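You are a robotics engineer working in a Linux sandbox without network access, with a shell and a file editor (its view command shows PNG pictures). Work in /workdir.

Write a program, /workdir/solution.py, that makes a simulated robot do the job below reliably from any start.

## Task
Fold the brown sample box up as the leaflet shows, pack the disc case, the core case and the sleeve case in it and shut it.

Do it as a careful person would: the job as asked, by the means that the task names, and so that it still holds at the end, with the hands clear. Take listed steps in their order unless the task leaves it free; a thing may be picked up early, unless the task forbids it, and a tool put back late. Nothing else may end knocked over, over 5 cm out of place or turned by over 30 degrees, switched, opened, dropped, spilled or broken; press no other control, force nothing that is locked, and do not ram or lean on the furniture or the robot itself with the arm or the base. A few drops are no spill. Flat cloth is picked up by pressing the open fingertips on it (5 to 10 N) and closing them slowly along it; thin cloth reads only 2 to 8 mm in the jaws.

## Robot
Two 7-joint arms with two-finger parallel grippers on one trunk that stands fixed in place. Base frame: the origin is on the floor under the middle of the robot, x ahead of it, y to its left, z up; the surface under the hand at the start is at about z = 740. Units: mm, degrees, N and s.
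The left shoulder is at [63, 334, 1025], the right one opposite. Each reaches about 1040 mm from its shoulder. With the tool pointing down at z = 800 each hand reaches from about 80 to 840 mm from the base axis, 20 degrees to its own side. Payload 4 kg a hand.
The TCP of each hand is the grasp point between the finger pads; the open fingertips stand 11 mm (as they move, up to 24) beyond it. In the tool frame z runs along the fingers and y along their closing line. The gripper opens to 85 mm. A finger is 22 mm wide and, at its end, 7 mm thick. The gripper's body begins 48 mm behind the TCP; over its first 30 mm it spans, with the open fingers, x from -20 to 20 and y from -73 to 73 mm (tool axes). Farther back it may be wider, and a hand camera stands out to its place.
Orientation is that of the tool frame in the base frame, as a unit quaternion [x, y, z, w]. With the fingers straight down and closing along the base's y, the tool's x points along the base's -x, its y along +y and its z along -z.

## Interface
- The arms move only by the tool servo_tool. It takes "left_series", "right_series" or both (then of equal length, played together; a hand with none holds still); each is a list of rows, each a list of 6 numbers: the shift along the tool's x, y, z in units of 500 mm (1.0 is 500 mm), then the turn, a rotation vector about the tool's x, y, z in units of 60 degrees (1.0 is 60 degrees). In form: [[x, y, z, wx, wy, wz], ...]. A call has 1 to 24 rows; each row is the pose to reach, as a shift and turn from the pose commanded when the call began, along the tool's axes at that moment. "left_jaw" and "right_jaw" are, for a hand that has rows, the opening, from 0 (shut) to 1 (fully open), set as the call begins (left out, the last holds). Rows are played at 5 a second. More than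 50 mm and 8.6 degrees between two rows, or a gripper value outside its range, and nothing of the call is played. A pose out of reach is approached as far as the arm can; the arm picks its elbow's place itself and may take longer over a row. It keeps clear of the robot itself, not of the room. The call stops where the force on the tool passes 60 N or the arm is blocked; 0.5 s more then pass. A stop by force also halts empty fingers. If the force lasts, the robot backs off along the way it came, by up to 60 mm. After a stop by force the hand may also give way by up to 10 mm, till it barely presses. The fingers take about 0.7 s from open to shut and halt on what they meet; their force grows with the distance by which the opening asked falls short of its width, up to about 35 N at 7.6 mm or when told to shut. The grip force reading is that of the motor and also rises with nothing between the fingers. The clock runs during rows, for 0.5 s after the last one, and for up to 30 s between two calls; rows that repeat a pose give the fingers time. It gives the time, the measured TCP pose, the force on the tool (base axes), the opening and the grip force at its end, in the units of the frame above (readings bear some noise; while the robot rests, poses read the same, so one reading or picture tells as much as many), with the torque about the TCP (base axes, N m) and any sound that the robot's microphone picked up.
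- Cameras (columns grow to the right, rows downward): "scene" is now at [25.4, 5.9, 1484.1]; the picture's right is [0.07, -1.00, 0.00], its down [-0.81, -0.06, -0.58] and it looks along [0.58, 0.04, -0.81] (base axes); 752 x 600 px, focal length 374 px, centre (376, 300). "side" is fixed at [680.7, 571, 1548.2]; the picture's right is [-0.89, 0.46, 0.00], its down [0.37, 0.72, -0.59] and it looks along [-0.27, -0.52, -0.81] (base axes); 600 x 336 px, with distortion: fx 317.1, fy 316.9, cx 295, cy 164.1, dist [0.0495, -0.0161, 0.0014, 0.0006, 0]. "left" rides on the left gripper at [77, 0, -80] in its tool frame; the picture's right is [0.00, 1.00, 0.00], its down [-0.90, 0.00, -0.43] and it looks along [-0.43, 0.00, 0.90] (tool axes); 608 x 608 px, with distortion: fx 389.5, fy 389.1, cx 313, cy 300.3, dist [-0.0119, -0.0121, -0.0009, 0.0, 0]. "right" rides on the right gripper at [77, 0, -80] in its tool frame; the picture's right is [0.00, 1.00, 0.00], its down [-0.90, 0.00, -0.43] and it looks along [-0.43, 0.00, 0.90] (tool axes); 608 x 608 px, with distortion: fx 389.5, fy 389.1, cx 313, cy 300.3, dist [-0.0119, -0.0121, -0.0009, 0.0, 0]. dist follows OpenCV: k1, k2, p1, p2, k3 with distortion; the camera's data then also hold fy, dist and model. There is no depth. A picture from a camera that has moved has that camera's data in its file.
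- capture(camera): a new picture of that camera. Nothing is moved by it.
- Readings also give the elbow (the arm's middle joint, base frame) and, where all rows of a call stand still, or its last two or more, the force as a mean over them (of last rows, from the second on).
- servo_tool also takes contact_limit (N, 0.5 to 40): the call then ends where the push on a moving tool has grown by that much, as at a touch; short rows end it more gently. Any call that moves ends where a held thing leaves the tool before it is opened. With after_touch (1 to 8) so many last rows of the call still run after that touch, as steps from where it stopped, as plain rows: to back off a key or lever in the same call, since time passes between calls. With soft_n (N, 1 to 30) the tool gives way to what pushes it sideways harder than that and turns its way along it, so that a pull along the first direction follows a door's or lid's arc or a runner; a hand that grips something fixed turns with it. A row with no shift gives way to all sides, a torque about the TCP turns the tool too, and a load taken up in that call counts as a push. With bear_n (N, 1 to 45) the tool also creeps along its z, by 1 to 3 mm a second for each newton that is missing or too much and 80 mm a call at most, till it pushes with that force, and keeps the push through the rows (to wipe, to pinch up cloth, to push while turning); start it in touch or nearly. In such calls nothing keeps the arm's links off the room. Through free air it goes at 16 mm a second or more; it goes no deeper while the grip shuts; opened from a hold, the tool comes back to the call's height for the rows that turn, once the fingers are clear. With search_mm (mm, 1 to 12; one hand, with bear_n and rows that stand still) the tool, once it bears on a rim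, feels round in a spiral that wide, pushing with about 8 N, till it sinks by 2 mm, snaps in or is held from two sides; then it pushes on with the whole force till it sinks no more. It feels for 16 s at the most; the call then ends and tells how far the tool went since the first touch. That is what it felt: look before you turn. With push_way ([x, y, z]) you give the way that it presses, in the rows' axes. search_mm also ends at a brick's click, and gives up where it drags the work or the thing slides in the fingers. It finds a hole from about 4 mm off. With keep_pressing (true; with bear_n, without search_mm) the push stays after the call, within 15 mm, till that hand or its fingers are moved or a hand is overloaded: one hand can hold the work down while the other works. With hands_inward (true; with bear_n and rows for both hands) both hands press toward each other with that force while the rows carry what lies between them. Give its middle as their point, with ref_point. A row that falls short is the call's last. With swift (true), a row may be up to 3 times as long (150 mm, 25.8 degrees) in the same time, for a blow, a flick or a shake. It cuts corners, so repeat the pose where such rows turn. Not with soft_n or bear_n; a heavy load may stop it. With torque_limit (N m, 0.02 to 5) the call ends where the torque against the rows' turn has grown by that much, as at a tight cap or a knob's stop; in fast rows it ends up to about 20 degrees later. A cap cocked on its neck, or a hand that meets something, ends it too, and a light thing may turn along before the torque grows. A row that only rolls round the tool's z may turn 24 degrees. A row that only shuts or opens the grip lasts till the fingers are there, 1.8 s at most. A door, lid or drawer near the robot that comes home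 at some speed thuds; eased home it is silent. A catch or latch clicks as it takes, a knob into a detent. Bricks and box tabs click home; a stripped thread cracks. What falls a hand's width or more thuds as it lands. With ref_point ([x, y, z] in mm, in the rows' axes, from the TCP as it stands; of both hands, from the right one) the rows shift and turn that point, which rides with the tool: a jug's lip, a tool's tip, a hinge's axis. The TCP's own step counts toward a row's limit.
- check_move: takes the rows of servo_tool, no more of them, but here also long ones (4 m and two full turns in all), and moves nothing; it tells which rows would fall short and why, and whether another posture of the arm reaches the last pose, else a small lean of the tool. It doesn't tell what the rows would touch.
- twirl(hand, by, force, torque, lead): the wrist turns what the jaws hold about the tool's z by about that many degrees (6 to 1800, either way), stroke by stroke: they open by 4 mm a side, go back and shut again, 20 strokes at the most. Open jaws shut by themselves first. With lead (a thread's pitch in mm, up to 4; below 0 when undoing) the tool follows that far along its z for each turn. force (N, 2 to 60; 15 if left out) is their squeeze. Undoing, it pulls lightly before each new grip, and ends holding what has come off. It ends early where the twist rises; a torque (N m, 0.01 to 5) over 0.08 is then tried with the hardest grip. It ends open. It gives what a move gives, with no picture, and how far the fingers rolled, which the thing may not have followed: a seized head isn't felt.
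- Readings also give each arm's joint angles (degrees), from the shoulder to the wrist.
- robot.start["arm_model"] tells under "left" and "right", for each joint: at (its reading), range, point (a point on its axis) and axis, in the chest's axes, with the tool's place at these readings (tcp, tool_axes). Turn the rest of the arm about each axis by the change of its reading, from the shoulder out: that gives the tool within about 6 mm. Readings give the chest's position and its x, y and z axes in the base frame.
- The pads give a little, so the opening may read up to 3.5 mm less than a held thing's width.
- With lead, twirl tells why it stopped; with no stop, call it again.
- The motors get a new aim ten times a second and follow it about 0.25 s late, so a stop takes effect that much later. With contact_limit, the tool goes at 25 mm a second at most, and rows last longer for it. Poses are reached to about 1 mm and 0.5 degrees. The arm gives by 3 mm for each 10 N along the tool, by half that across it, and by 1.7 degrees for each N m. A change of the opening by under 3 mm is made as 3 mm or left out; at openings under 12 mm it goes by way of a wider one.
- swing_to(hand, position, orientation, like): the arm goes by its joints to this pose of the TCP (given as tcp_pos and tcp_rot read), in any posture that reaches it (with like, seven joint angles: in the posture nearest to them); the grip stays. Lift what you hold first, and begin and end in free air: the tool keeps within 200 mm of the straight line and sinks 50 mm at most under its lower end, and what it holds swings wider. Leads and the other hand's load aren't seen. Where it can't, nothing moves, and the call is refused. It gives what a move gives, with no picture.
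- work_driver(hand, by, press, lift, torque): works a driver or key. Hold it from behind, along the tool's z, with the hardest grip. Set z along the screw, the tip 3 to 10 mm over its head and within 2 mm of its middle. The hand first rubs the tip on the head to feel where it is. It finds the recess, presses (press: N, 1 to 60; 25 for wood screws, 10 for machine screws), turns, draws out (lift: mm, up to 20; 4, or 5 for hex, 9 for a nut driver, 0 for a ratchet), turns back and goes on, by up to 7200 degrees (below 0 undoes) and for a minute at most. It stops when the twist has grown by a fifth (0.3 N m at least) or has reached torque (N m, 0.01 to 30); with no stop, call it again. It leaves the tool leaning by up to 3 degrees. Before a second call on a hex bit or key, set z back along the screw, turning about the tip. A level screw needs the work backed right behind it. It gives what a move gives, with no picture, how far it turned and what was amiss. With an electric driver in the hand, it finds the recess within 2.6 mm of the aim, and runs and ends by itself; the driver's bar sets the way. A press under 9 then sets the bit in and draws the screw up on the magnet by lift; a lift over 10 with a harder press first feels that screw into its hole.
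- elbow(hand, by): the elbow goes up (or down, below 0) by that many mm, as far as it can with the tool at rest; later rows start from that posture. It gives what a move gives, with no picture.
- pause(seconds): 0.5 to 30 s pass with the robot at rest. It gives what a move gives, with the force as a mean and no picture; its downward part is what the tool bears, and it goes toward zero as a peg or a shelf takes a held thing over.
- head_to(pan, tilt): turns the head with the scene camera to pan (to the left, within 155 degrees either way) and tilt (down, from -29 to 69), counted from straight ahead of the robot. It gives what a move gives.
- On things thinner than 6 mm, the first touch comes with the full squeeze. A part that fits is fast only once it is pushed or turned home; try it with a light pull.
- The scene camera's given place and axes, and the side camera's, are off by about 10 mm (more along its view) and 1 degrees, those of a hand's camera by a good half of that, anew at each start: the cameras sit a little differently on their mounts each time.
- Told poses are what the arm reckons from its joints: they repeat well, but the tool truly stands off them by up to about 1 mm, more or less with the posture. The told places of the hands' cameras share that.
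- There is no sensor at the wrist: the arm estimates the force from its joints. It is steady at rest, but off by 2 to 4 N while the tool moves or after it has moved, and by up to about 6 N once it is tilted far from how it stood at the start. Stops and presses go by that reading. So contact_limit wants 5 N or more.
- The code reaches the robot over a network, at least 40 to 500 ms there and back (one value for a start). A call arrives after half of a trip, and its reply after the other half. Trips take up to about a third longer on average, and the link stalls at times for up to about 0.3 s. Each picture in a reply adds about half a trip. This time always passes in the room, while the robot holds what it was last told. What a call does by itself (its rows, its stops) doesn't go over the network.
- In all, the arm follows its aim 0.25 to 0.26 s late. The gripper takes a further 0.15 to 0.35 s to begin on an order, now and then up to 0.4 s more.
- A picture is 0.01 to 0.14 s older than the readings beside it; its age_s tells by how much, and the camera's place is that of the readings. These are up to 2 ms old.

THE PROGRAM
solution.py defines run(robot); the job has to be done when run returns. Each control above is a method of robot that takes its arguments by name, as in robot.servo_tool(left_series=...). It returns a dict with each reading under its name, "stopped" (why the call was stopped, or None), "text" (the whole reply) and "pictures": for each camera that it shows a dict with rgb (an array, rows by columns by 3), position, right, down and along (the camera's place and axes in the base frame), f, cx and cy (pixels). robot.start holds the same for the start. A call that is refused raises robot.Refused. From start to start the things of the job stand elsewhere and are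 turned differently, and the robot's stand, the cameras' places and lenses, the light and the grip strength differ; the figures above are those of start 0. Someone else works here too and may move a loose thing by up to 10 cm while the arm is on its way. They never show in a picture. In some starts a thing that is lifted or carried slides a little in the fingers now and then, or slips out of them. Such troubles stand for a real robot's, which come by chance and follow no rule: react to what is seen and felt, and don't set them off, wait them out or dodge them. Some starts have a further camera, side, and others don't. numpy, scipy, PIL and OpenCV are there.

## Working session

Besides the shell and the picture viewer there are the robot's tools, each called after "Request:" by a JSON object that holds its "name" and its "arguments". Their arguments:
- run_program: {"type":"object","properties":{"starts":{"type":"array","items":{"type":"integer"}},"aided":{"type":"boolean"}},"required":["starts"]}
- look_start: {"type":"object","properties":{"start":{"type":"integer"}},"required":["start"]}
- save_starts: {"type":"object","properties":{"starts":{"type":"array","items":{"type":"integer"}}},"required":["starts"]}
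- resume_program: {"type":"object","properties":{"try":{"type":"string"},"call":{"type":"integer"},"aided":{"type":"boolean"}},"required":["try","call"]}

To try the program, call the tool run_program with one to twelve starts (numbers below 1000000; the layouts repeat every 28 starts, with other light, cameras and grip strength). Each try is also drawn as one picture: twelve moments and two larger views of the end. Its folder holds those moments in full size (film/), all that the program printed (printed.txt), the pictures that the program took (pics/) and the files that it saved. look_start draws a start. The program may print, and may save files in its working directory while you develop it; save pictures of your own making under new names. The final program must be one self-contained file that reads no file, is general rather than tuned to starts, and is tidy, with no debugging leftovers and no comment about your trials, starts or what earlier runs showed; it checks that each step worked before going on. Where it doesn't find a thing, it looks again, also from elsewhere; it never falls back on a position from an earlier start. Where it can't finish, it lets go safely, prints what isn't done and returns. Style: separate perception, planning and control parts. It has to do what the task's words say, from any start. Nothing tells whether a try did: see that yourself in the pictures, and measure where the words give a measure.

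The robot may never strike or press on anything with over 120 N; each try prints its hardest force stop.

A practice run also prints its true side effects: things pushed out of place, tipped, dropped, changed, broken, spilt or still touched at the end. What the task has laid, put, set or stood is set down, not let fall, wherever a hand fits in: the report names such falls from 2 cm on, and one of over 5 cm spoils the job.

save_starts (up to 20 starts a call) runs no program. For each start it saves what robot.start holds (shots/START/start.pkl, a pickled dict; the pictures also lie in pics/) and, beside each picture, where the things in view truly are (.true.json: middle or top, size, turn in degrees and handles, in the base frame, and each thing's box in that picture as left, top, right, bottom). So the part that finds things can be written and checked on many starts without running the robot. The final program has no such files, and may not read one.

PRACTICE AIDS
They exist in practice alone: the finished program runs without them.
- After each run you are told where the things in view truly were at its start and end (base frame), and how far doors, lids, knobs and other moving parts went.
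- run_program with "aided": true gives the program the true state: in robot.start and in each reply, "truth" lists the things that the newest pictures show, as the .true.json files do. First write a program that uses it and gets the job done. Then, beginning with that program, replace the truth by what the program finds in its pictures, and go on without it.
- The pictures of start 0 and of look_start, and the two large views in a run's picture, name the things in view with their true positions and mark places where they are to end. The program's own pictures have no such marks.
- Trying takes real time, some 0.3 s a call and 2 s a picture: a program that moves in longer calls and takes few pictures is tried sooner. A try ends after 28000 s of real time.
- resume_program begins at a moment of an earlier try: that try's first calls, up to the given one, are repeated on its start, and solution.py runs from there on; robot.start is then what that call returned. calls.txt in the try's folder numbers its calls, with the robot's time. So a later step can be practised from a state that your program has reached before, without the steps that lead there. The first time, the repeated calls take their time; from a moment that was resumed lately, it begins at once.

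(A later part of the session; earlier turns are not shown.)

```bash
cd /workdir && cat src/p3_planning.py
```

```text
# =============================================================================
# Planning
# =============================================================================

Stroke = namedtuple("Stroke", "hand poses opening detail cost", defaults=(0, None, 0))
Grip = namedtuple("Grip", "hand pose width cost")

CREASE_MOMENT = 1.2
STRADDLE = 25
LID_SPREAD = 60
BACK_SWING = 55
ASIDE = {hand: pose([340, 540 * own_side(hand), 1070], attitude(25 * own_side(hand))) for hand in HANDS}
PACKED_AT = {"disc": (-55, 4.5), "core": (0, 4.5), "sleeve": (55, 4.5)}


def penalty(value, good, bad):
    """0 on the good side of good, 1 at bad, and steep beyond."""
    share = max((value - good) / (bad - good), 0)
    return share ** 2 + 10 * max(share - 1, 0)


def finger(crease, out, up, camera):
    """Upright shut fingers with the lower edge of their inner side so far out from a crease and up from the table."""
    return crease @ tip_at([out + TIP_HALF_WIDTH, 0, up], attitude(camera))


def under_side(angle, radius):
    """Where a point on a panel's underside is at this fold angle: out from the crease, and up."""
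    half = CARD / 2
    return radius * cosd(angle) + half * sind(angle), half + radius * sind(angle) - half * cosd(angle)


def crease_force(crease, panel, angle, radius):
    """The force with which a panel at this angle resists a finger so far from its crease."""
    length = np.ptp(np.array(panel.outline) @ toward(panel.outward + 90)[:2])
    return CREASE_MOMENT * length / radius * (sind(angle) * crease[:3, 0] - cosd(angle) * Z)


def folding_finger(crease, width, angle, camera):
    """The finger pose that holds a panel at this angle: by its edge up to upright, then by its underside."""
    if angle < 90:
        out, up = under_side(angle, width)
        return finger(crease, out, max(up - 11, 1.5), camera)
    return finger(crease, *under_side(angle, width - 11), camera)


def resting_on(point, R):
    """Shut fingers over the point, with their lowest corner at its height."""
    return tip_at(np.asarray(point) + Z * (abs(R[2, :2]) @ [8, 4.5]), R)


def ear_finger(box, ear, angle, camera, lean, height=10):
    """The finger pose, leaning outward like the side, that has turned an ear in by about this angle."""
    side = PANELS[ear].parent
    sx, sy = np.sign(PANELS[ear].hinge)
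    x = 101.5 + 20 * cosd(box.angles[side]) - 38 * sind(angle)
    return box.frame @ tip_at([sx * x, sy * (58.2 + 38 * cosd(angle)), height], attitude(camera, lean, 90 - 90 * sx))


def inner_wall_pinch(box, angle):
    """The pinch on the upturned inner wall that has raised the front wall to this angle."""
    lean = angle / 4
    y, z = -61.7 - 47.8 * cosd(angle) + 18 * sind(lean), CARD / 2 + 47.8 * sind(angle) + 18 * cosd(lean)
    return box.frame @ tip_at([-35, y, z], attitude(180, lean, 90))


def straddle(box, y, z, lean=0, opening=STRADDLE):
    """Fingers astride the front wall, the outer one's tip so far behind its crease and above the table."""
    return box.frame @ tip_at([-48, -61.7 + y, z], attitude(180, lean, 270), opening, (0, -opening / 2))


def rolling_over(box):
    """From outside the half-raised front wall: one finger stands it up while the other lays the inner wall over."""
    def on_wall(angle, lean, radius=35):
        out, up = under_side(angle, radius)
        return straddle(box, -out, up, lean)

    return [straddle(box, -80, 85, 30), straddle(box, -75, 35, 56), on_wall(50, 56), on_wall(66, 54),
            on_wall(88, 32), on_wall(90, 15), on_wall(90, 0, 30), straddle(box, -CARD / 2, 16)]


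def base_hold(box):
    """Shut fingers on the back of the base, clear of the hand that works on the front wall."""
    return box.frame @ resting_on([45, 42, CARD], attitude(270, 28, 70))


def wall_press(box):
    """Shut fingers on top of the front wall, beside the hand that is astride it."""
    return box.frame @ tip_at([70, -55, 45], attitude(270, 15, 0))


def front_hold(box):
    """Shut fingers on top of the closed front wall, leaning away from the lid."""
    return box.frame @ tip_at([0, -54, 46], attitude(270, 30, 270), 0, (-TIP_HALF_WIDTH, 0))


def wing_pinch(box, wing, camera, lean, angle):
    """The pinch on a lid wing that has raised the back wall to this angle."""
    sx, inward = np.sign(PANELS[wing].hinge[0]), np.clip(box.angles[wing] - 90, 3, 25)
    R = turn(-sx * inward * Y) @ attitude(camera, lean, 90)
    return box.folded({"back wall": angle}).frames()["lid"] @ tip_at([sx * (97 - 12 * sind(inward)), 165, 13.5], R)


def lid_point(box, back, lid, radius):
    """A point on the middle line of the lid's outside, so far from its crease, in the box frame."""
    return apply(Box(np.eye(4), {"back wall": back, "lid": lid}).frames()["lid"], [0, 102.6 + radius, 0])


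def lid_fingers(box, point, lean, behind=0, spread=LID_SPREAD):
    """Spread fingers leaning back, with the front one's tip at a point of the box frame or behind it."""
    return box.frame @ tip_at(point, attitude(180, lean, 90), spread, (0, -spread / 2 - behind))


def lid_push(box, back, lid, spread=LID_SPREAD):
    """The pose whose front finger holds the lid at these angles from behind."""
    slope, lean = back + lid, 40
    if slope <= 60:
        under_edge = lid_point(box, back, lid, 114.6) - 15 * np.array([0, sind(lean), cosd(lean)])
        return lid_fingers(box, under_edge, lean, 13, spread)
    point = lid_point(box, back, lid, np.interp(slope, [70, 110, 140], [100, 85, 58]))
    return lid_fingers(box, point, lean, np.interp(slope, [60, 75, 135, 145], [11, 7, 6.5, 0]), spread)


def lid_clamp(box, lid):
    """The pose with the front finger on the lid at this angle and the other behind the upright back wall."""
    slope = 90 - lid
    radius = (LID_SPREAD * cosd(slope + 16) - CARD / 2 * (1 - sind(slope))) / cosd(slope)
    return lid_fingers(box, lid_point(box, 90, lid, radius), slope + 16)


def flap_finger(box, lid, flap, radius=23):
    """Shut fingers whose tip holds the flap of the nearly closed lid at this angle."""
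    frames = Box(np.eye(4), {"back wall": 90, "lid": lid, "flap": flap}).frames()
    point = apply(frames["flap"], [0, 215.7 + radius, 0])
    return box.frame @ tip_at(point, attitude(270, 12, 270), 0, (-TIP_HALF_WIDTH, 0))


def route(arm, start, goal, height, last_joint):
    """Poses up to the height, across and down; the wrist turns the way that the arm's last joint allows."""
    (heading, tilt), (last_heading, last_tilt) = (heading_and_tilt(M[:3, :3]) for M in (start, goal))
    roll = arm.roll_sign * last_joint
    roll += wrap(arm.roll(start) - roll)
    swing = arm.roll(goal) - roll + wrap(arm.bearing(goal) - arm.bearing(start))
    swing += wrap(last_heading - heading - swing)
    first, last = (raised(M, max(height - M[2, 3], 0))[:3, 3] for M in (start, goal))
    return [pose(first + (last - first) * t, turn(tilt + (last_tilt - tilt) * t) @ attitude(heading + swing * t))
            for t in np.linspace(0, 1, 9)] + [goal]


def kept_apart(routes):
    """The routes of both hands, bowed out to their own sides as far as it takes for the hands to pass each other."""
    shares, shape = np.r_[np.sqrt(sind(np.linspace(0, 180, 9))), 0], hand_shape(30)
    for bow in range(0, 141, 20):
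        bowed = {hand: [shifted(M, own_side(hand) * bow * share * Y) for M, share in zip(routes[hand], shares)]
                 for hand in HANDS}
        gaps = [cKDTree(apply(A, shape)).query(apply(B, shape))[0].min() for A, B in zip(*bowed.values())]
        if min(gaps[1:-2]) > min(45, gaps[0], gaps[-2]) - 3:
            break
    return bowed


def clear_height(box):
    """A height for the TCP at which the fingers pass over the box and the cases."""
    return max(box.top(), box.frame[2, 3] + CASE_SIZE[2]) + 60


def height_over(points, start, end, level):
    """A height for a carried case's underside at which it clears the points beside its way."""
    way = cKDTree(np.linspace(start, end, 20)[:, :2])
    return np.max(points[way.query(points[:, :2])[0] < 85, 2], initial=level) + 18


def surface_points(thing):
    """Points on the edges and diagonals of a thing's solids."""
    pairs = [pair for solid in thing.solids() for pair in itertools.combinations(solid[1::2], 2)]
    return np.vstack([np.linspace(a, b, int(norm(b - a) / 8) + 2) for a, b in pairs])


def watch_poses(box):
    """A pose for each hand from which its camera sees the box."""
    x, y, z = box.middle()
    x, y = np.clip(x + 15, 330, 520), np.clip(y, -80, 80)
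    return {hand: pose([x, y + 190 * own_side(hand), z + 255], attitude(0)) for hand in HANDS}


def calibration_poses(box):
    """Pairs of poses that show the blank to both cameras, turned and tilted differently each time."""
    watch = watch_poses(box)
    places = {hand: watch[hand][:3, 3] - [25, 70 * own_side(hand), 10] for hand in HANDS}
    return [{hand: pose(places[hand], attitude(camera * own_side(hand), lean, 90 * own_side(hand))) for hand in HANDS}
            for camera, lean in ((-80, 28), (80, 0))] + [watch]


class Planner:
    """Chooses hands, attitudes and places by how far they keep from every limit."""

    def __init__(self, arms, table):
        self.arms, self.table = arms, table
        self.chosen, self.shunned = [], []

    def shun_last(self):
        """Makes what was chosen last, which went wrong, a little less attractive from now on."""
        self.shunned, self.chosen = self.shunned + self.chosen, []

    def strain(self, hand, poses):
        """How near the worst of the poses comes to the arm's joint limits."""
        arm, worst = self.arms[hand], 0
        for M, roll in zip(poses, np.unwrap([arm.roll(M) for M in poses], period=360)):
            elbow, wrist = arm.joints(M)
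            reach = norm(wrist - arm.shoulder)
            bend = np.degrees(np.arccos(np.clip((wrist - elbow) @ M[:3, 2] / norm(wrist - elbow), -1, 1)))
            worst = max(worst, penalty(reach, 300, 252) + penalty(reach, 640, 720)
                        + penalty(bend, 90, 112) + penalty(abs(roll), 100, 155))
        return worst

    def crowding(self, poses, opening):
        """How near the hand comes to the things that stand on the table."""
        points = np.vstack([apply(M, hand_shape(opening)) for M in poses])
        points = points[points[:, 2] < self.table.level + 300]
        return penalty((self.table.room(points) + 0.1 * (points[:, 2] - self.table.level)).min(), 60, 15)

    def cost(self, stroke):
        failures = sum(hand == stroke.hand and np.allclose(M, stroke.poses[0], atol=[[0.1, 0.1, 0.1, 15]])
                       for hand, M in self.shunned)
        return (stroke.cost + 0.5 * failures + self.strain(stroke.hand, stroke.poses)
                + self.crowding(stroke.poses, stroke.opening))

    def best(self, strokes):
        return min(strokes, key=self.cost)

    def _forearm(self, hand, M):
        elbow, wrist = self.arms[hand].joints(M)
        return np.vstack([np.linspace(elbow, wrist, 7), np.linspace(wrist, apply(M, -190 * Z), 3)])

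    def beside(self, stroke, poses):
        """For each of these poses of the other hand, the cost of its being there during the stroke."""
        swept = cKDTree(np.vstack([apply(M, hand_shape(stroke.opening)) for M in stroke.poses]))
        links = cKDTree(np.vstack([self._forearm(stroke.hand, M) for M in stroke.poses]))
        return np.array([penalty(min(swept.query(apply(M, hand_shape(0)), distance_upper_bound=60)[0].min(), 60), 55, 15)
                         + penalty(links.query(self._forearm(other(stroke.hand), M))[0].min(), 210, 125) for M in poses])

    def with_hold(self, box, options):
        """Of (stroke, spot) options the best stroke, and a pose in which the other hand presses on its spot."""
        walls = np.vstack([surface_points(box), box.middle() + 900 * Z])
        walls = cKDTree(walls[walls[:, 2] > self.table.level + 10])
        leans = [(lean, way) for lean in (14, 28) for way in range(0, 360, 45)]
        attitudes = [attitude(way + offset, lean, way) for lean, way in leans for offset in (0, 90, 180, 270)]
        found = []
        for stroke, spot in options:
            holds = [box.frame @ resting_on([*spot, CARD], R) for R in attitudes]
            costs = self.beside(stroke, holds) + [
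                self.cost(Stroke(other(stroke.hand), [M])) + 0.3 * (1 + M[2, 2])
                + penalty(walls.query(apply(M, hand_shape(0)))[0].min(), 25, 6) for M in holds]
            found.append((self.cost(stroke) + costs.min(), stroke, holds[costs.argmin()]))
        _, stroke, hold = min(found, key=lambda option: option[0])
        self.chosen = [(stroke.hand, stroke.poses[0]), (other(stroke.hand), hold)]
        return stroke, hold

    def panel_fold(self, box, holds):
        """How to fold one of the panels in holds, which maps each to the spot to hold down meanwhile."""
        options = []
        for (name, spot), hand, camera in itertools.product(holds.items(), HANDS, (0, 180)):
            crease, width = box.crease(name), PANELS[name].width
            poses = [finger(crease, out, 0, camera) for out in (width + 6, 0, -0.8 * width)]
            off_table = penalty(self.table.inside(apply(crease, (width + 8) * X)), 15, -5)
            options.append((Stroke(hand, poses, 0, (name, camera), off_table), spot))
        return self.with_hold(box, options)

    def ear_fold(self, box, ear):
        """How to fold an ear."""
        spot = (0, -35 * np.sign(PANELS[ear].hinge[1]))
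        options = []
        for hand, camera, (lean, cost) in itertools.product(HANDS, (0, 90, 180, 270), ((5, 0), (0, 0.4))):
            poses = [ear_finger(box, ear, a, camera, lean) for a in (-45, 60, 135)]
            options.append((Stroke(hand, poses, 0, (camera, lean), cost), spot))
        return self.with_hold(box, options)

    def back_fold(self, box):
        """How to pinch a wing to raise the back wall."""
        options = []
        for wing, camera, lean in itertools.product(("right wing", "left wing"), (90, 270), (18, 28)):
            poses = [wing_pinch(box, wing, camera, lean, angle) for angle in (0, 30, BACK_SWING)]
            spot = (-40 * np.sign(PANELS[wing].hinge[0]), -5)
            options.append((Stroke("right", poses, 26, (wing, camera, lean)), spot))
        return self.with_hold(box.folded({"back wall": BACK_SWING}), options)

    def work_place(self):
        """Where the box is to be folded: its front to the robot's left, with room for the hands on either side."""
        def cost(place):
            x, y, yaw = place
            frame = flat_pose(x, y, self.table.level, yaw)
            near = apply(frame, [(143, -100, 0), (143, 100, 0), (130, 200, 0)])
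            far = apply(frame, [(-143, y, 0) for y in range(-140, 241, 40)])
            ends = apply(frame, [(0, -150, 0), (0, 250, 0)])
            return (penalty(self.table.inside(near).min(), 30, 0) + penalty(self.table.room(far).min(), 110, 25)
                    + penalty(self.table.room(apply(frame, BLANK_MIDDLE)), BLANK_RADIUS + 25, BLANK_RADIUS + 5)
                    + penalty(self.table.inside(ends).min(), 60, 10)
                    + penalty(norm((near[0] - self.arms["left"].shoulder)[:2]), 250, 190)
                    + ((x - 430) / 150) ** 2 + ((y - 55) / 90) ** 2 + ((yaw - 180) / 20) ** 2)

        x, y, yaw = min(itertools.product(range(300, 561, 5), range(-5, 136, 10), range(168, 193, 4)), key=cost)
        return flat_pose(x, y, self.table.level, yaw)

    @staticmethod
    def slides(box, goal):
        """The two ways to the goal: straight to its place, then round one way or the other."""
        first, last, yaw = box.middle(), apply(goal, BLANK_MIDDLE), yaw_of(box.frame)
        swing = wrap(yaw_of(goal) - yaw)
        for angle in (swing, swing - 360 * np.sign(swing)):
            places = [(p, yaw) for p in np.linspace(first, last, 5)] + [(last, a) for a in span(yaw, yaw + angle, 8)]
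            yield abs(angle), [flat_pose(*p, a) @ pose(-BLANK_MIDDLE) for p, a in places]

    def slide(self, box, goal):
        """How to pinch a raised side and slide the blank to the goal."""
        strokes = []
        for name, hand, camera in itertools.product(("right side", "left side"), HANDS, (90, 270)):
            for along in (35, -35) if box.angles[name] > 45 else ():
                pinch = inv(box.frame) @ box.crease(name) @ tip_at([0, along, 17.5], attitude(camera))
                strokes += [Stroke(hand, [frame @ pinch for frame in frames], 56, frames[-1], swing / 400)
                            for swing, frames in self.slides(box, goal)]
        return self.best(strokes)

    def work_zone(self, box, goal):
        """For each cell of the table, how far it is from all that the blank and the fingers will sweep."""
        def footprint(frame):
            return filled(TABLE_GRID.shape, [cv2.convexHull(
                TABLE_GRID.cells(np.vstack(box.at(frame).solids())).astype(np.float32))[:, 0]])

        swept = sum(footprint(frame) for frame in next(self.slides(box, goal))[1][:5]) > 0
        circle = norm(TABLE_GRID.points(goal[2, 3]) - apply(goal, BLANK_MIDDLE), axis=2) < BLANK_RADIUS + 30
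        return TABLE_GRID.distance_to(grown(swept, 4) | grown(footprint(box.frame), 9) | circle)

    def grip(self, case, neighbours, axes=(0, 1), leans=(0, 12, -12, 24, -24, 45, -45)):
        """The best way to grip a case across one of these of its axes, such that it can be laid flat."""
        others, flat = cKDTree(np.vstack([9000 * Z, neighbours])), case.laid_at([0, 0, self.table.level])
        found = []
        for hand, axis, flip, lean in itertools.product(HANDS, axes, (0, 180), leans):
            width, camera = CASE_SIZE[axis], 90 * (1 - axis) + flip
            opening = min(width + 16, JAW_MAX)
            on_case = tip_at((5 + 8 * abs(sind(lean))) * Z, attitude(camera, lean, camera), width)
            M, shape = case.frame @ on_case, apply(on_case, hand_shape(opening))
            gap = others.query(apply(case.frame, shape))[0].min()
            lowest = min(apply(frame, shape)[:, 2].min() for frame in (case.frame, flat)) - self.table.level
            cost = self.cost(Stroke(hand, [M], opening)) + penalty(gap, 16, 4) + penalty(lowest, 2, 0)
            found.append(Grip(hand, M, width, cost + abs(lean) / 80 + 1 + M[2, 2]))
        return min(found, key=lambda grip: grip.cost)

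    def parking(self, case, grip, zone, others):
        """A free place for the case, out of the work zone and easy to pick from."""
        spots = TABLE_GRID.points(self.table.level)[::4, ::4].reshape(-1, 3)
        spots = spots[(TABLE_GRID.read(zone, spots) > 50) & (self.table.inside(spots) > 50)]
        reach = norm((spots - self.arms[grip.hand].shoulder)[:, :2], axis=1)
        spots = spots[(reach > 250) & (reach < 680)]

        def cost(spot):
            way = np.linspace(case.frame[:3, 3], spot, 8)
            placing = case.laid_at(spot) @ inv(case.frame) @ grip.pose
            upright = pose(spot + 25 * Z, attitude(azimuth_of(spot - self.arms[grip.hand].shoulder)))
            return (norm(spot - way[0]) / 500 + penalty(self.table.inside(spot), 100, 45)
                    + penalty(self.table.room(way[2:]).min(), 60, 10) + penalty(self.table.room(spot), 150, 70)
                    + sum(penalty(norm((spot - c.middle())[:2]), 135, 100) for c in others)
                    + self.strain(grip.hand, [placing]) + self.strain(grip.hand, [upright]))

        return case.laid_at(min(spots, key=cost)) if len(spots) else None
```

```bash
cd /workdir && cat src/p4_control.py; cat dev/e9.py; cat dev/tail.py
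```

```text
# =============================================================================
# Control
# =============================================================================

UNLOADED = 9
USUAL_POSTURE = [0, 20, 0, 90, 0, 70, 0]


class Mishap(Exception):
    """A move did not go as planned; the step is to be looked at and tried again."""


class Hands:
    """Moves both hands through poses given in the base frame."""

    def __init__(self, robot):
        self.robot, self.reply, self.clicks = robot, robot.start, 0
        chest = pose(self.reply["chest position"], np.transpose(self.reply["chest axes"]))
        self.arms = {hand: Arm(self.reply["arm_model"][hand], chest) for hand in HANDS}
        self.aim = {hand: self.pose(hand) for hand in HANDS}
        self.jaw = {hand: self.opening(hand) for hand in HANDS}

    def pose(self, hand):
        return pose(self.reply[f"{hand}_tcp_pos"], Rotation.from_quat(self.reply[f"{hand}_tcp_rot"]).as_matrix())

    def force(self, hand):
        return np.array(self.reply[f"{hand}_contact_force"])

    def opening(self, hand):
        return self.reply[f"{hand}_opening"]

    def angles(self, hand):
        return self.reply[f"{hand}_joint angles"]

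    def loaded(self, hand, M, force):
        """The aim at which the hand stands at M with this force on its fingertips."""
        return self.arms[hand].aim_for(M, np.asarray(force, float), self.angles(hand))

    def pause(self, seconds):
        self._call(self.robot.pause, seconds=seconds)

    def go(self, hand, path, jaw=None, **options):
        return self.move({hand: path}, {} if jaw is None else {hand: jaw}, **options)

    def grip(self, hand, opening):
        """Sets the opening and gives the fingers time."""
        self.go(hand, self.aim[hand], opening, rest=4)

    def move(self, paths, jaws=(), step=45, rest=0, guard=None, carrying=False):
        """Takes the hands through their paths together, by at most step mm a row.

        Returns False where a touch of guard newtons ended the move early.
        """
        rows, jaws, hitches = self._rows(paths, step, rest), dict(jaws), 0
        self.jaw.update(jaws)
        while any(rows.values()):
            before = dict(self.aim)
            stop = self._play({hand: poses[:24] for hand, poses in rows.items()}, jaws, guard)
            if not stop:
                rows, jaws = {hand: poses[24:] for hand, poses in rows.items()}, {}
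                continue
            hitches += 1
            if "out of reach" in stop and hitches < 3:
                self.raise_elbows()
            elif guard and "force" in stop:
                return False
            elif "held thing" not in stop or carrying or hitches > 5:
                raise Mishap(stop)
            row = re.search(r"row (\d+)", stop)
            left = {hand: poses[min(int(row[1]) if row else 1, len(poses)) - 1:] for hand, poses in rows.items()}
            count = len(next(iter(left.values())))
            rows = self._rows({hand: left.get(hand, [before[hand]] * count) for hand in HANDS}, step, rest)
        return True

    def raise_elbows(self, slack=0):
        """Brings up the elbows of free arms that have sunk more than the slack away from their highest place."""
        for hand in HANDS * 2:
            highest, _ = self.arms[hand].joints(self.pose(hand))
            if norm(self.force(hand)) < UNLOADED and norm(highest - self.reply[f"{hand}_elbow"]) > slack:
                with contextlib.suppress(Mishap):
                    self._call(self.robot.elbow, hand=hand, by=200)

    def withdraw(self, goals, height):
        """Shuts the empty hands and takes them to their goals, freeing an arm that is stuck or bent over backwards."""
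        for _ in range(3):
            try:
                self.travel(goals, height, dict.fromkeys(HANDS, 0))
                awkward = [hand for hand in HANDS if self.angles(hand)[5] < -20]
            except Mishap:
                awkward = sorted(HANDS, key=lambda hand: -self.aim[hand][2, 3])
            if not awkward:
                return self.raise_elbows(slack=60)
            for hand in awkward:
                with contextlib.suppress(Mishap):
                    self.go(hand, raised(self.aim[hand], ASIDE[hand][2, 3] + 80 - self.aim[hand][2, 3]))
                with contextlib.suppress(Mishap):
                    self._swing(hand, raised(ASIDE[hand], 80))
        raise Mishap("the arms are stuck")

    def travel(self, goals, height, jaws=(), **options):
        """Takes the hands through free air to their goals, no lower than the height on the way."""
        routes = {hand: route(self.arms[hand], self.aim[hand], goal, height, self.angles(hand)[6])
                  for hand, goal in goals.items()}
        self.move(kept_apart(routes) if len(routes) == 2 else routes, jaws, rest=1, **options)
        for hand in goals:
            if norm(self.force(hand)) < UNLOADED:
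                self.aim[hand] = self.pose(hand)

    def _swing(self, hand, M):
        self._call(self.robot.swing_to, hand=hand, position=M[:3, 3].tolist(), like=USUAL_POSTURE,
                   orientation=Rotation.from_matrix(M[:3, :3]).as_quat().tolist())
        self.aim[hand] = self.pose(hand)

    def _rows(self, paths, step, rest):
        """Poses along the paths, near enough to each other to be the rows of a call."""
        paths = {hand: [self.aim[hand], *np.reshape(path, (-1, 4, 4))] for hand, path in paths.items()}
        legs = {hand: list(zip(path, path[1:])) for hand, path in paths.items()}
        lengths = np.max([[max(norm((B - A)[:3, 3]) / step, norm(turn_vector(A[:3, :3].T @ B[:3, :3])) / 8)
                           for A, B in pairs] for pairs in legs.values()], axis=0)
        ends = np.r_[0, np.cumsum(lengths + 1e-6)]
        times = np.interp(span(0, ends[-1], 1)[1:], ends, range(len(ends)))
        for corner, (before, after) in enumerate(zip(lengths, lengths[1:]), 1):
            if min(before, after) > 0.05 and self._bends(paths, corner):
                times = np.r_[times[abs(times - corner) > 1e-3], corner]
        times = [*np.sort(times), *[len(lengths)] * rest]
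        indices = np.minimum(np.array(times, int), len(lengths) - 1)
        return {hand: [blend(*pairs[i], t - i) for i, t in zip(indices, times)] for hand, pairs in legs.items()}

    @staticmethod
    def _bends(paths, corner):
        ways = [np.diff([M[:3, 3] for M in path[corner - 1:corner + 2]], axis=0) for path in paths.values()]
        return any(a @ b < cosd(25) * norm(a) * norm(b) for a, b in ways)

    def _play(self, rows, jaws, guard):
        """One call of servo_tool; returns why it stopped, or None."""
        call = {"contact_limit": guard} if guard else {}
        for hand, poses in rows.items():
            steps = [inv(self.aim[hand]) @ M for M in poses]
            call[f"{hand}_series"] = [[*map(float, S[:3, 3] / 500), *map(float, turn_vector(S[:3, :3]) / 60)]
                                      for S in steps]
            if hand in jaws:
                call[f"{hand}_jaw"] = float(np.clip(jaws[hand] / JAW_MAX, 0, 1))
        self._call(self.robot.servo_tool, **call)
        stop = self.reply["stopped"] or next((line for line in self.reply["text"].splitlines() if "out of reach" in line), None)
        self.aim.update({hand: poses[-1] for hand, poses in rows.items()})
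        for hand in HANDS:
            loaded = norm(self.force(hand)) > UNLOADED
            felt = self.loaded(hand, self.pose(hand), self.force(hand)) if loaded else self.pose(hand)
            if stop and (hand in rows or not loaded) or norm((felt - self.aim[hand])[:3, 3]) > 20:
                self.aim[hand] = felt
        return stop

    def _call(self, control, **arguments):
        try:
            self.reply = control(**arguments)
        except self.robot.Refused as refusal:
            raise Mishap(f"a move was refused ({refusal})") from refusal
        self.clicks += sum(line.count("click") for line in self.reply["text"].splitlines() if "heard" in line)


class Eyes:
    """Takes pictures, corrected for how each camera was found to sit on its mount."""

    def __init__(self, robot):
        self.robot, self.mounts = robot, {}

    def view(self, camera):
        picture = self.robot.capture(camera=camera)["pictures"][camera]
        return View(picture, self.mounts.get(camera, np.eye(4)))



def run(robot):
    job = Job(_Robot(robot)); h = job.hands; name = NAME
    try:
      for x, y, yaw in DROPS:
        grip = job.find_grip(name, lambda _: job.packing_grip(name) or job.any_grip(name)); hand = grip.hand
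        h.travel({hand: backed(grip.pose, 30)}, grip.pose[2, 3] + 70, {hand: grip.width + 16}); h.go(hand, grip.pose); h.grip(hand, grip.width - 7)
        held = inv(h.pose(hand)) @ job.cases[name].frame
        goal = min([job.box.frame @ flat_pose(x, y, 63 + 60 * (y > 90), yaw + a) @ inv(held) for a in (0, 180)], key=lambda M: job.planner.strain(hand, [M]))
        h.travel({hand: goal}, goal[2, 3]); h.grip(hand, 85); job.missing.add(name); job.laid.discard(name); h.go(hand, raised(goal, 50))
        job.eyes.view(hand); t = _S['truth'].get(name + ' case', {}); log('\nDROP', x, y, yaw, apply(inv(job.box.frame), t.get('centre', Z)).round(), t.get('tilt'))
        job.look(); job.pack(name); job.pack('disc'); log('OK')
    except Exception: log(' '.join(_tb.format_exc().split()[-25:]))


# ---------------- dev harness ----------------
import pickle as _pk, time as _time, traceback as _tb
np.set_printoptions(precision=1, suppress=True, linewidth=200)
_LOG = open("log.txt", "w")
_AB = {'right side':'RS','left side':'LS','right front ear':'RF','left front ear':'LF','right back ear':'RB','left back ear':'LB','front wall':'FW','wall top':'TOP','inner wall':'IN','back wall':'BW','lid':'LID','flap':'FL','right wing':'RW','left wing':'LW'}
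_S = {"truth": {}, "n": 0, "job": None}
def log(*a): print(*a, file=_LOG, flush=True)
def _nm(n): return n.replace('brown sample box', '').strip().replace('lid ', '') or 'box'
class _Robot:
    def __init__(s, r): s._r = r; s.start = r.start; s.Refused = r.Refused
    def __getattr__(s, name):
        f = getattr(s._r, name)
        def call(**k):
            import sys
            fr = sys._getframe(1); st = []
            while fr and len(st) < 6:
                if fr.f_code.co_name not in ('_play', 'move', 'go', 'call', 'w', 'view', '<listcomp>', '_call'): st.append(fr.f_code.co_name)
                fr = fr.f_back
            r = f(**k); _S["n"] += 1
            if name == 'capture':
                for t in r.get('truth', []): _S["truth"][_nm(t['name'])] = t
            elif 'left_tcp_pos' in r:
                extra = [l[:150] for l in r['text'].split('\n') if l and not l.startswith(('time', 'left_', 'right_', 'chest', 'head', 'truth', 'left joints', 'right joints'))]
                extra = [l.split('; the commanded')[0].replace('stopped in row', 'stop').replace('the held thing left the tool', 'HTL').replace(' (1 is at the shoulder)', '').replace('heard: click, click', 'CLICK').replace('the force on the tool changed by as much as was asked', 'TOUCH').replace(' hand)', ')').replace(' hand out of reach', ' OOR').replace(', approached as far as the arm can', '') for l in extra if not l.startswith('stops so far') and st[0] != 'raise_elbows' and 'CLICK' not in l and not ('as much as was asked' in l and st[0] == 'set_down')]
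                if st[1] == '_seat_tabs': extra = [l for l in extra if 'HTL' not in l]
                if extra: log('!%d' % _S["n"], st[0] + '/' + st[1], ' | '.join(extra))
                _S["last"] = (name, st[:3], [h for h in HANDS if h + '_series' in k])
            return r
        return call
_old_play = Hands._play
def _play(self, rows, jaws, guard):
    n = len(next(iter(rows.values())))
    g = min(cKDTree(apply(rows.get('left', [self.aim['left']] * n)[i], hand_shape(round(self.jaw['left'])))).query(apply(rows.get('right', [self.aim['right']] * n)[i], hand_shape(round(self.jaw['right']))))[0].min() for i in {*range(0, n, 2), n - 1})
    try: return _old_play(self, rows, jaws, guard)
    finally:
        j = _S["job"]; B = inv(j.box.frame) if j.box else np.eye(4)
        if g < 15: log('!%d gap%.0f' % (_S["n"], g), _S["last"][1][0])
        for h in rows:
            M = self.pose(h)
            log('     .', _S["n"], self.reply['time'], '/'.join(_S["last"][1][:2]), h[0], 'tip', apply(B @ M, TIP * Z), 'e', B[:3, :3] @ (M - rows[h][-1])[:3, 3], 'F', (B[:3, :3] @ self.force(h)).round().astype(int), 'o', self.opening(h), 'q', np.round(self.angles(h)).astype(int))
Hands._play = _play
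def _state(job, tag, creases=()):
    T = _S["truth"]; b = job.box; s = '%s%d' % (tag, _S["n"])
    if norm(b.frame[:2, 3] - _S.get('at', 0)) > 4: s += ' box%s%.0f' % (b.frame[:2, 3].round().astype(int), yaw_of(b.frame))
    _S['at'] = b.frame[:2, 3].copy()
    if 'box' in T:
        e, y = b.frame[:2, 3] - T['box']['centre'][:2], wrap(yaw_of(b.frame) - T['box']['yaw'])
        if norm(e) > 2.2 or abs(y) > 1.1: s += ' ERR%s%.1f' % (e, y)
        if T['box']['tilt']: s += ' TILT%s' % T['box']['tilt']
    if agreement(job.views, b) < 0.8: s += ' ag%.2f' % agreement(job.views, b)
    for k, a in _AB.items():
        t = T.get(k, {}).get('now')
        if k in creases and (abs(b.angles[k]) > 5 or abs(t or 0) > 5) or t is not None and abs(t - b.angles[k]) > 15: s += ' %s%.0f' % (a, b.angles[k]) + ('/%.0f' % t if t is not None and abs(t - b.angles[k]) > (11 if k == 'inner wall' else 5.5) else '')
    for n, c in job.cases.items():
        t = T.get(n + ' case'); old = _S.get(n)
        if old is None or norm(old - c.middle()) > 8: s += ' %s%s' % (n[0], c.middle()[:2].round().astype(int)) + ('' if c.tilt() < 1 else 'T%.0f' % c.tilt())
        _S[n] = c.middle()
        if t and norm(c.middle()[:2] - t['centre'][:2]) > 4.5: s += ' %sE%.0f' % (n[0], norm(c.middle()[:2] - t['centre'][:2]))
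    log(s)
    _pk.dump(dict(box=job.box.__dict__, cases={k: (v.frame,) for k, v in job.cases.items()}, table=job.table.__dict__, goal=job.goal, mounts=job.eyes.mounts, clicks=job.hands.clicks, step=_S.get("step")), open('state%d.pkl' % _S["n"], 'wb')) if SAVE else None
def _wrap(cls, name, after=None, before=None):
    old = getattr(cls, name)
    def w(self, *a, **k):
        if before: before(self, *a, **k)
        try: r = old(self, *a, **k)
        except Mishap as m:
            if not getattr(m, 'seen', 0): log('   MISHAP', _S["n"], name, str(m)[:50] if 'row' not in str(m) else ''); m.seen = 1
            raise
        if after: after(self, r, *a, **k)
        return r
    setattr(cls, name, w)
_wrap(Job, 'look', lambda j, r, *a: _state(j, 'L', *a), lambda j, *a: _S["truth"].clear())
_wrap(Job, 'survey', lambda j, r: (log('goal', j.goal[:3, 3], round(yaw_of(j.goal))), _state(j, 'S')))
for _n in ('fold_panel', 'slide', 'close_front', 'raise_back', 'close_lid'): _wrap(Folder, _n, None, lambda f, *a, _n=_n: log('>' + _n.replace('fold_', '')) if _n != 'fold_panel' else 0)
for _n in ('carry', 'search_case'): _wrap(Job, _n, None, lambda f, *a, _n=_n: log('>' + _n, a[0], *(['%s%.0f' % (a[1].hand[0], a[1].width) + (' c%.1f' % a[1].cost if a[1].cost > 0.5 else '')] if _n == 'carry' else [])))
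_wrap(Job, 'find_grip')
def _plan(p, r, box, options):
    s, h = r; hd, tl = heading_and_tilt((inv(box.frame) @ h)[:3, :3])
    c = p.cost(s), p.cost(Stroke(other(s.hand), [h])), p.beside(s, [h])[0]
    log('>%s:%s' % (s.hand[0], _AB.get(s.detail[0], s.detail[1])), *(['c%.1f,%.1f,%.1f' % c] if max(c) > (2.2 if s.detail[0] == 'flap' else 1.3) else []))
_wrap(Planner, 'with_hold', _plan)
_wrap(Planner, 'slide', lambda p, s, *a: log(s.hand[0], 'c%.1f' % p.cost(s)))
_old_held = held_case
def held_case(view, name, held, tool):
    c = _old_held(view, name, held, tool)
    D = c @ inv(held); m = Case(held).middle(); d = apply(D, m) - m; a = turn_vector(D[:3, :3])[1]
    if norm(d) > 1.5 or abs(a) > 2: log('HELD', d[[0, 2]], '%.0f' % a)
    return c
_old_tipped = find_tipped_case
def find_tipped_case(views, name, guess):
    c, e = _old_tipped(views, name, guess); t = _S['truth'].get(name + ' case', {})
    log('TIP', *(['m%.1f T%.0f/%s' % (e, c.tilt(), t.get('tilt')), 'E', c.middle() - t.get('centre', 0)] if c else []))
    return c, e
_old_init, _old_steps, _old_run = Job.__init__, Job.steps, run
def _init(self, robot):
    _old_init(self, robot); _S["job"] = self
    if RESUME:
        d = _pk.loads(RESUME); self.box = Box(**d['box']); self.cases = {k: Case(v[0]) for k, v in d['cases'].items()}
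        self.table = Table.__new__(Table); self.table.__dict__ = d['table']; self.goal = d['goal']; self.eyes.mounts = d['mounts']
        self.planner = Planner(self.hands.arms, self.table); self.folder = Folder(self.hands, self.planner); self.hands.clicks = d['clicks']; self.missing = set(); self.laid = set(CASES); _S["n"] = RESUME_N
Job.__init__ = _init
Job.steps = lambda self: _old_steps(self)[FIRST:LAST]
def run(robot):
    t0 = _time.time()
    try: _old_run(_Robot(robot))
    except Exception: log(' '.join(_tb.format_exc().split()[-45:])); print("crash")
    log('END n=%d t=%.0f r%.0f' % (_S["n"], _S["job"].hands.reply['time'], _time.time() - t0))
_wrap(Hands, '_swing', lambda h, r, hand, M: log('SWING', hand[0]))
```

```bash
cd /workdir && sed -n 1,330p src/p5_job.py
```

```text
Recipe = namedtuple("Recipe", "push angle dwell")

# The lid's angle to ask for, and the lid's and flap's angles and the radius at which the other hand guides the flap.
TUCK = ((70, (70, 114, 23)), (77, (76, 114, 21)), (82, (80, 110, 14)), (87, (82, 104, 10)), (91, (83, 90, 8)))


class Folder:
    """The moves that fold card, each from the look before it to fingers clear of the box."""

    def __init__(self, hands, planner):
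        self.hands, self.planner = hands, planner

    def approach(self, box, hand, start, hold, opening=0):
        """Brings the working hand to its start and the other one over the spot it is to hold down."""
        holder = other(hand)
        self.hands.travel({hand: start, holder: backed(hold, 20)}, clear_height(box), {hand: opening, holder: 0})

    def press(self, hand, M, force):
        """Presses with the fingertips at M so that this force acts on them."""
        path = [backed(M, 1)] * int(norm((self.hands.pose(hand) - M)[:3, 3]) > 10)
        self.hands.go(hand, path + [self.hands.loaded(hand, M, force)], step=7, rest=1)
        if self.hands.force(hand) @ force < 0.5 * (force @ force):
            raise Mishap("the holding hand does not bear on the box")

    def leave(self, hand, hold):
        self.hands.go(hand, [hold, backed(hold, 20)], step=12)

    def fold_panel(self, box, holds, recipe):
        """Folds a panel well past where it is to stay, since it springs back; returns its name."""
        stroke, hold = self.planner.panel_fold(box, holds)
        (name, camera), hand, holder = stroke.detail, stroke.hand, other(stroke.hand)
        crease, panel, angle = box.crease(name), PANELS[name], box.angles[name]
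        self.approach(box, hand, finger(crease, panel.width + 6, 20, camera), hold)
        if angle < 20:
            self.press(holder, hold, 42 * Z - 0.55 * recipe.push * crease[:3, 0])
            crease = self._lift_edge(hand, crease, panel, max(angle, 0), recipe.push, camera)
        self.press(holder, hold, 22 * Z)
        self._sweep(hand, crease, panel, max(angle - 15, 20), recipe, camera)
        self.leave(holder, hold)
        return name

    def _lift_edge(self, hand, crease, panel, angle, push, camera):
        """Pushes on the panel's edge and takes it up by friction; returns the crease's frame at the height felt."""
        hands, out, width = self.hands, crease[:3, 0], panel.width

        def felt():
            x, _, z = apply(inv(crease) @ hands.pose(hand), TIP * Z)
            return np.array([x - TIP_HALF_WIDTH, z])

        def lifting(a, share=1.0):
            force = share * push * (cosd(a) * out + sind(a) * Z) + crease_force(crease, panel, a, width)
            return hands.loaded(hand, finger(crease, edge * cosd(a), edge * (sind(a) - sind(angle)), camera), force)

        beside = finger(crease, width + 5, 0, camera)
        hands.go(hand, [raised(beside, 3), hands.loaded(hand, beside, 7 * Z)], step=7, rest=1)
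        if felt()[1] > 2.3:
            raise Mishap("the finger came down on something")
        crease = raised(crease, felt()[1])
        hands.go(hand, hands.loaded(hand, finger(crease, width, 0, camera), push * out + 4 * Z), step=5, rest=1)
        edge = felt()[0] / cosd(angle)
        if edge < width - 7:
            raise Mishap("the finger did not meet the edge")
        hands.go(hand, [lifting(a) for a in span(angle + 5, 28, 8)], step=4)
        if norm(felt() + [0, edge * sind(angle)]) < edge - 7:
            raise Mishap("the edge slipped off the finger")
        hands.go(hand, [lifting(38, 0.75), lifting(48, 0.5), lifting(52, 0.2),
                        finger(crease, width + 6, width * 0.8, camera)], step=6)
        return crease

    def _sweep(self, hand, crease, panel, first, recipe, camera):
        """Takes a panel that stands clear of the table round to the recipe's angle, and lets it back."""
        hands, width = self.hands, panel.width

        def pushing(angle):
            force = crease_force(crease, panel, angle, width - 11) * np.clip((angle - 50) / 40, 0, 1)
            return hands.loaded(hand, folding_finger(crease, width, angle, camera), force)

        hands.go(hand, [finger(crease, width + 6, 2, camera), *map(pushing, span(first, recipe.angle, 10))], step=7, rest=1)
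        if recipe.dwell:
            hands.pause(recipe.dwell)
        way_back = [folding_finger(crease, width, a, camera) for a in span(recipe.angle - 10, 55, 15)]
        hands.go(hand, way_back + [finger(crease, width / 2 + 10, 58, camera)], step=12)

    def slide(self, box, goal):
        """Pinches a raised side and slides the blank over the table to the goal; returns where it is left."""
        stroke, hands = self.planner.slide(box, goal), self.hands
        hand = stroke.hand
        hands.travel({hand: backed(stroke.poses[0], 40), other(hand): ASIDE[other(hand)]}, clear_height(box),
                     {hand: stroke.opening})
        if not hands.go(hand, stroke.poses[0], guard=8):
            raise Mishap("the fingers came down on the side")
        hands.grip(hand, 0)
        hands.go(hand, [raised(M, 1) for M in stroke.poses], step=20, rest=1)
        hands.grip(hand, stroke.opening)
        hands.go(hand, backed(stroke.poses[-1], 45))

    def fold_ear(self, box, ear):
        """Sweeps an ear in, well past where it is to stay, and lets it back."""
        stroke, hold = self.planner.ear_fold(box, ear)
        hand = stroke.hand

        def turning(angles, height=10):
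            return [ear_finger(box, ear, a, *stroke.detail, height) for a in angles]

        self.approach(box, hand, turning([-45], 65)[0], hold)
        self.press(other(hand), hold, 25 * Z)
        self.hands.go(hand, turning([-45]), step=11)
        if not self.hands.go(hand, turning(span(-30, 135, 15)), step=11, rest=2, guard=13):
            raise Mishap(f"the {ear} jammed")
        self.hands.go(hand, turning(span(115, 40, 20)) + turning([40], 65), step=20)
        self.leave(other(hand), hold)

    def close_front(self, box):
        """Raises the front wall, lays the inner wall over the ears and presses its tabs into the slots."""
        hands, hold, angle = self.hands, base_hold(box), box.angles["front wall"]
        if angle > 78:
            self.approach(box, "left", straddle(box, -7, 60), hold, STRADDLE)
            self.press("right", hold, 22 * Z)
            hands.go("left", straddle(box, -7, 16), step=8)
        else:
            self.approach(box, "left", raised(inner_wall_pinch(box, 0), 35) if angle < 28 else rolling_over(box)[0], hold, 36)
            self.press("right", hold, 25 * Z)
            if angle < 28:
                self._raise_front(box, max(angle, 0))
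            hands.go("left", rolling_over(box)[:4], STRADDLE, step=12)
            hands.go("left", rolling_over(box)[4:], step=4, rest=1)
        hands.go("left", straddle(box, -CARD / 2, 9, 0, 10), 0, step=4, rest=4)
        hands.go("left", straddle(box, -CARD / 2, 9, 0, 14), 14, step=4, rest=2)
        self.leave("right", hold)
        self._seat_tabs(box)

    def _raise_front(self, box, angle):
        hands = self.hands
        hands.go("left", inner_wall_pinch(box, angle), step=12)
        hands.grip("left", 0)
        hands.go("left", [inner_wall_pinch(box, a) for a in span(angle, 80, 10)], step=6, rest=5)
        hands.go("left", [inner_wall_pinch(box, a) for a in (65, 50)], step=10)
        hands.grip("left", 38)
        hands.go("left", backed(hands.aim["left"], 35))

    def _seat_tabs(self, box):
        """The right hand presses the double wall down while the left one's jaws bring the tabs over the slots."""
        hands, top = self.hands, wall_press(box)
        over = shifted(raised(top, 25), 70 * box.frame[:3, 1])
        hands.go("right", [raised(hands.aim["right"], 35), over, raised(top, 18)], step=30)
        for opening in (10, 8.5, 11.5, 7):
            hands.go("left", straddle(box, -0.5, 9, 0, 11), opening, step=4, rest=4)
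            self.press("right", top, 36 * Z)
            if hands.clicks:
                break
            hands.move({"left": hands.aim["left"], "right": raised(top, 4)}, {"left": 15}, step=7, rest=2)
        hands.go("right", [top, raised(top, 25), over], step=15)
        hands.go("left", straddle(box, -CARD / 2, 11, 0, 9), 45, rest=4)
        hands.go("left", straddle(box, -CARD / 2, 75, 0, 9), step=20)

    def break_back(self, box):
        """Breaks the back wall's crease by lifting the lid by a wing, so that a finger fits under the lid."""
        stroke, hold = self.planner.back_fold(box)
        hands, angle = self.hands, box.angles["back wall"]

        def pinch(a):
            return wing_pinch(box, *stroke.detail, a)

        self.approach(box, "right", backed(pinch(angle), 45), hold, stroke.opening)
        self.press("left", hold, 22 * Z)
        hands.go("right", pinch(angle), step=12)
        hands.grip("right", 0)
        hands.go("right", [pinch(a) for a in span(angle, BACK_SWING, 5)], step=10, rest=5)
        hands.go("right", [pinch(a) for a in span(BACK_SWING, 26, 5)], step=10)
        hands.grip("right", stroke.opening)
        hands.go("right", backed(pinch(26), 50))
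        self.leave("left", hold)

    def _stand_lid_up(self, box, spread):
        """The left hand holds the front wall down while the right one pushes the back wall upright by the lid."""
        back, lid = box.angles["back wall"], box.angles["lid"]
        path = [lid_push(box, a, lid, spread) for a in span(back, 91, 6)]
        self.hands.travel({"left": raised(front_hold(box), 20), "right": shifted(path[0], 30 * box.frame[:3, 1])},
                          clear_height(box), {"left": 0, "right": spread})
        self.press("left", front_hold(box), 20 * Z)
        self.hands.go("right", path, step=10)

    def raise_back(self, box):
        """Holds the back wall upright till its crease has set, and lets it back."""
        hands = self.hands
        self._stand_lid_up(box, 0)
        hands.pause(8)
        hands.go("right", [lid_push(box, a, box.angles["lid"], 0) for a in span(85, 35, 6)], step=15)
        hands.go("right", shifted(hands.aim["right"], 30 * box.frame[:3, 1]))
        self.leave("left", front_hold(box))

    def close_lid(self, box):
        """Brings the lid forward, tucks its flap in behind the front wall and presses it level."""
        hands, hold, ahead = self.hands, front_hold(box), -box.frame[:3, 1]
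        self._stand_lid_up(box, LID_SPREAD)
        hands.go("right", [lid_push(box, 90, a) for a in span(box.angles["lid"], 35, 5)], step=10)
        self._gently({"right": [lid_push(box, 90, a) for a in (40, 45, 50, 55)] + [lid_clamp(box, 58)]})
        hands.go("left", [hold, raised(hold, 5), shifted(hold, 45 * ahead + 12 * Z),
                          shifted(flap_finger(box, 64, 30), 35 * ahead)], step=12)
        self._gently({"right": lid_clamp(box, 64)})
        hands.go("left", [flap_finger(box, 64, a) for a in span(30, 70, 10)], step=8)
        hands.go("left", [flap_finger(box, 64, a) for a in span(80, 112, 8)], step=4, rest=1)
        self._gently({"left": [flap_finger(box, *guide) for _, guide in TUCK],
                      "right": [lid_clamp(box, lid) for lid, _ in TUCK]})
        hands.go("left", shifted(hands.aim["left"], 60 * ahead + 25 * Z), step=10)
        self._gently({"right": lid_clamp(box, 95)})
        hands.pause(15)
        hands.go("right", shifted(hands.aim["right"], 25 * Z - 10 * ahead), step=4)

    def _gently(self, paths):
        if not self.hands.move(paths, step=4, rest=1, guard=15):
            raise Mishap("the lid caught on something")


# =============================================================================
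# The job
# =============================================================================

TABLE_LEVEL = 740.0
SIDE_RECIPE = Recipe(push=26, angle=149, dwell=12)
INNER_WALL_RECIPE = Recipe(push=27, angle=141, dwell=2)
WING_RECIPE = Recipe(push=25, angle=177, dwell=2)
FLAP_RECIPE = Recipe(push=34, angle=95, dwell=0)
SIDE_HOLDS = {"right side": (-45, 0), "left side": (45, 0)}
WING_HOLDS = {"right wing": (-40, 170), "left wing": (40, 170)}
FRONT_LATCHED = {"front wall": 89, "wall top": 81, "inner wall": 99, "right side": 89, "left side": 89,
                 "right front ear": 90, "left front ear": 90}
FRONT_SPRUNG = {"front wall": 52, "wall top": 40, "inner wall": 75}


class Unfinished(Exception):
    """A step could not be done."""


class Job:
    """Does the steps in order, looking after each one and repeating it until it has worked."""

    def __init__(self, robot):
        self.robot, self.hands, self.eyes = robot, Hands(robot), Eyes(robot)
        self.box = self.table = self.planner = self.folder = self.goal = None
        self.cases, self.views = {}, []
        self.missing, self.laid = set(CASES), set()

    def steps(self):
        return [("finding the blank and the cases", self.survey),
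                ("raising the sides", self.raise_sides),
                ("folding the ears in", self.fold_ears),
                ("closing the front wall", self.close_front),
                ("creasing the wings and the flap", self.crease_lid),
                ("raising the back wall", self.raise_back),
                *((f"packing the {name} case", functools.partial(self.pack, name)) for name in CASES),
                ("shutting the lid", self.shut)]

    def until(self, done, action, creases=(), tries=4):
        """Repeats the action, measuring these creases after it, until done says so."""
        trouble = "it did not hold"
        for _ in range(tries):
            if done():
                return
            try:
                action()
            except Mishap as mishap:
                trouble = str(mishap)
                self.planner.shun_last()
                self.let_go()
            self.look(creases)
        if not done():
            raise Unfinished(trouble)

    def let_go(self):
        """Opens fingers that may be round something and takes both hands up, the one that holds the box last."""
        hands = self.hands
        for hand in sorted(HANDS, key=lambda h: hands.force(h)[2] * (hands.opening(h) < 1)):
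            try:
                here = hands.pose(hand)
                hands.go(hand, here, hands.opening(hand) + 14 if hands.opening(hand) > 1 else None, step=10, rest=3)
                here = backed(here, 45)
                hands.go(hand, [here, raised(here, max(self.table.level + 100 - here[2, 3], 0))], step=12)
            except Mishap:
                continue

    # ----- Looking -----

    def survey(self):
        """Finds the blank, calibrates the cameras on it, and maps the table and the cases."""
        for pan, tilt in ((0, 56), (12, 62), (-12, 50)):
            self.hands.withdraw(ASIDE, ASIDE["left"][2, 3])
            self.robot.head_to(pan=pan, tilt=tilt)
            self.eyes.mounts = {}
            scene = self.eyes.view("scene")
            rough = refine_box([scene], search_box([scene], Box(flat_pose(450, 0, TABLE_LEVEL, 0))), [], (4, 1.5))
            views = {hand: [] for hand in HANDS}
            for poses in calibration_poses(rough):
                self.hands.travel(poses, 0)
                for hand in HANDS:
                    views[hand].append(self.eyes.view(hand))
            self.views = [views[hand][-1] for hand in HANDS]
            self.eyes.mounts, self.box = calibrate(views, search_box(self.views, rough))
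            correction = self.box.frame @ inv(rough.frame)
            unmoved = norm(self.box.middle() - rough.middle()) < 60 and abs(yaw_of(correction)) < 5
            if unmoved and min(agreement(views[hand], self.box) for hand in HANDS) > 0.7:
                break
        else:
            raise Unfinished("the blank was not found")
        scene.pose = correction @ scene.told
        self.eyes.mounts["scene"] = inv(scene.told) @ scene.pose
        self.table = Table(scene, self.box.frame[2, 3], [self.box])
        self.note_cases([scene], 4)
        self.table = Table(scene, self.table.level, [self.box, *self.cases.values()])
        self.planner = Planner(self.hands.arms, self.table)
        self.folder = Folder(self.hands, self.planner)
        self.goal = self.planner.work_place()
        self.account_for_cases()

    def look(self, creases=()):
        """Measures the box's pose and these creases with both hand cameras, and notes the cases in view."""
        guess = self.box
        for _ in range(3):
            self.hands.withdraw(watch_poses(guess), clear_height(guess))
            self.views = [self.eyes.view(hand) for hand in HANDS]
            box = measure_box(self.views, guess, creases)
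            if box is None:
                guess = search_box(self.views + [self.eyes.view("scene")], guess)
                creases = [name for name in PANELS if name in creases or guess.angles[name]]
            else:
                self.box = box
                return self.account_for_cases()
        raise Unfinished("the box was lost from sight")

    def over_base(self, case):
```

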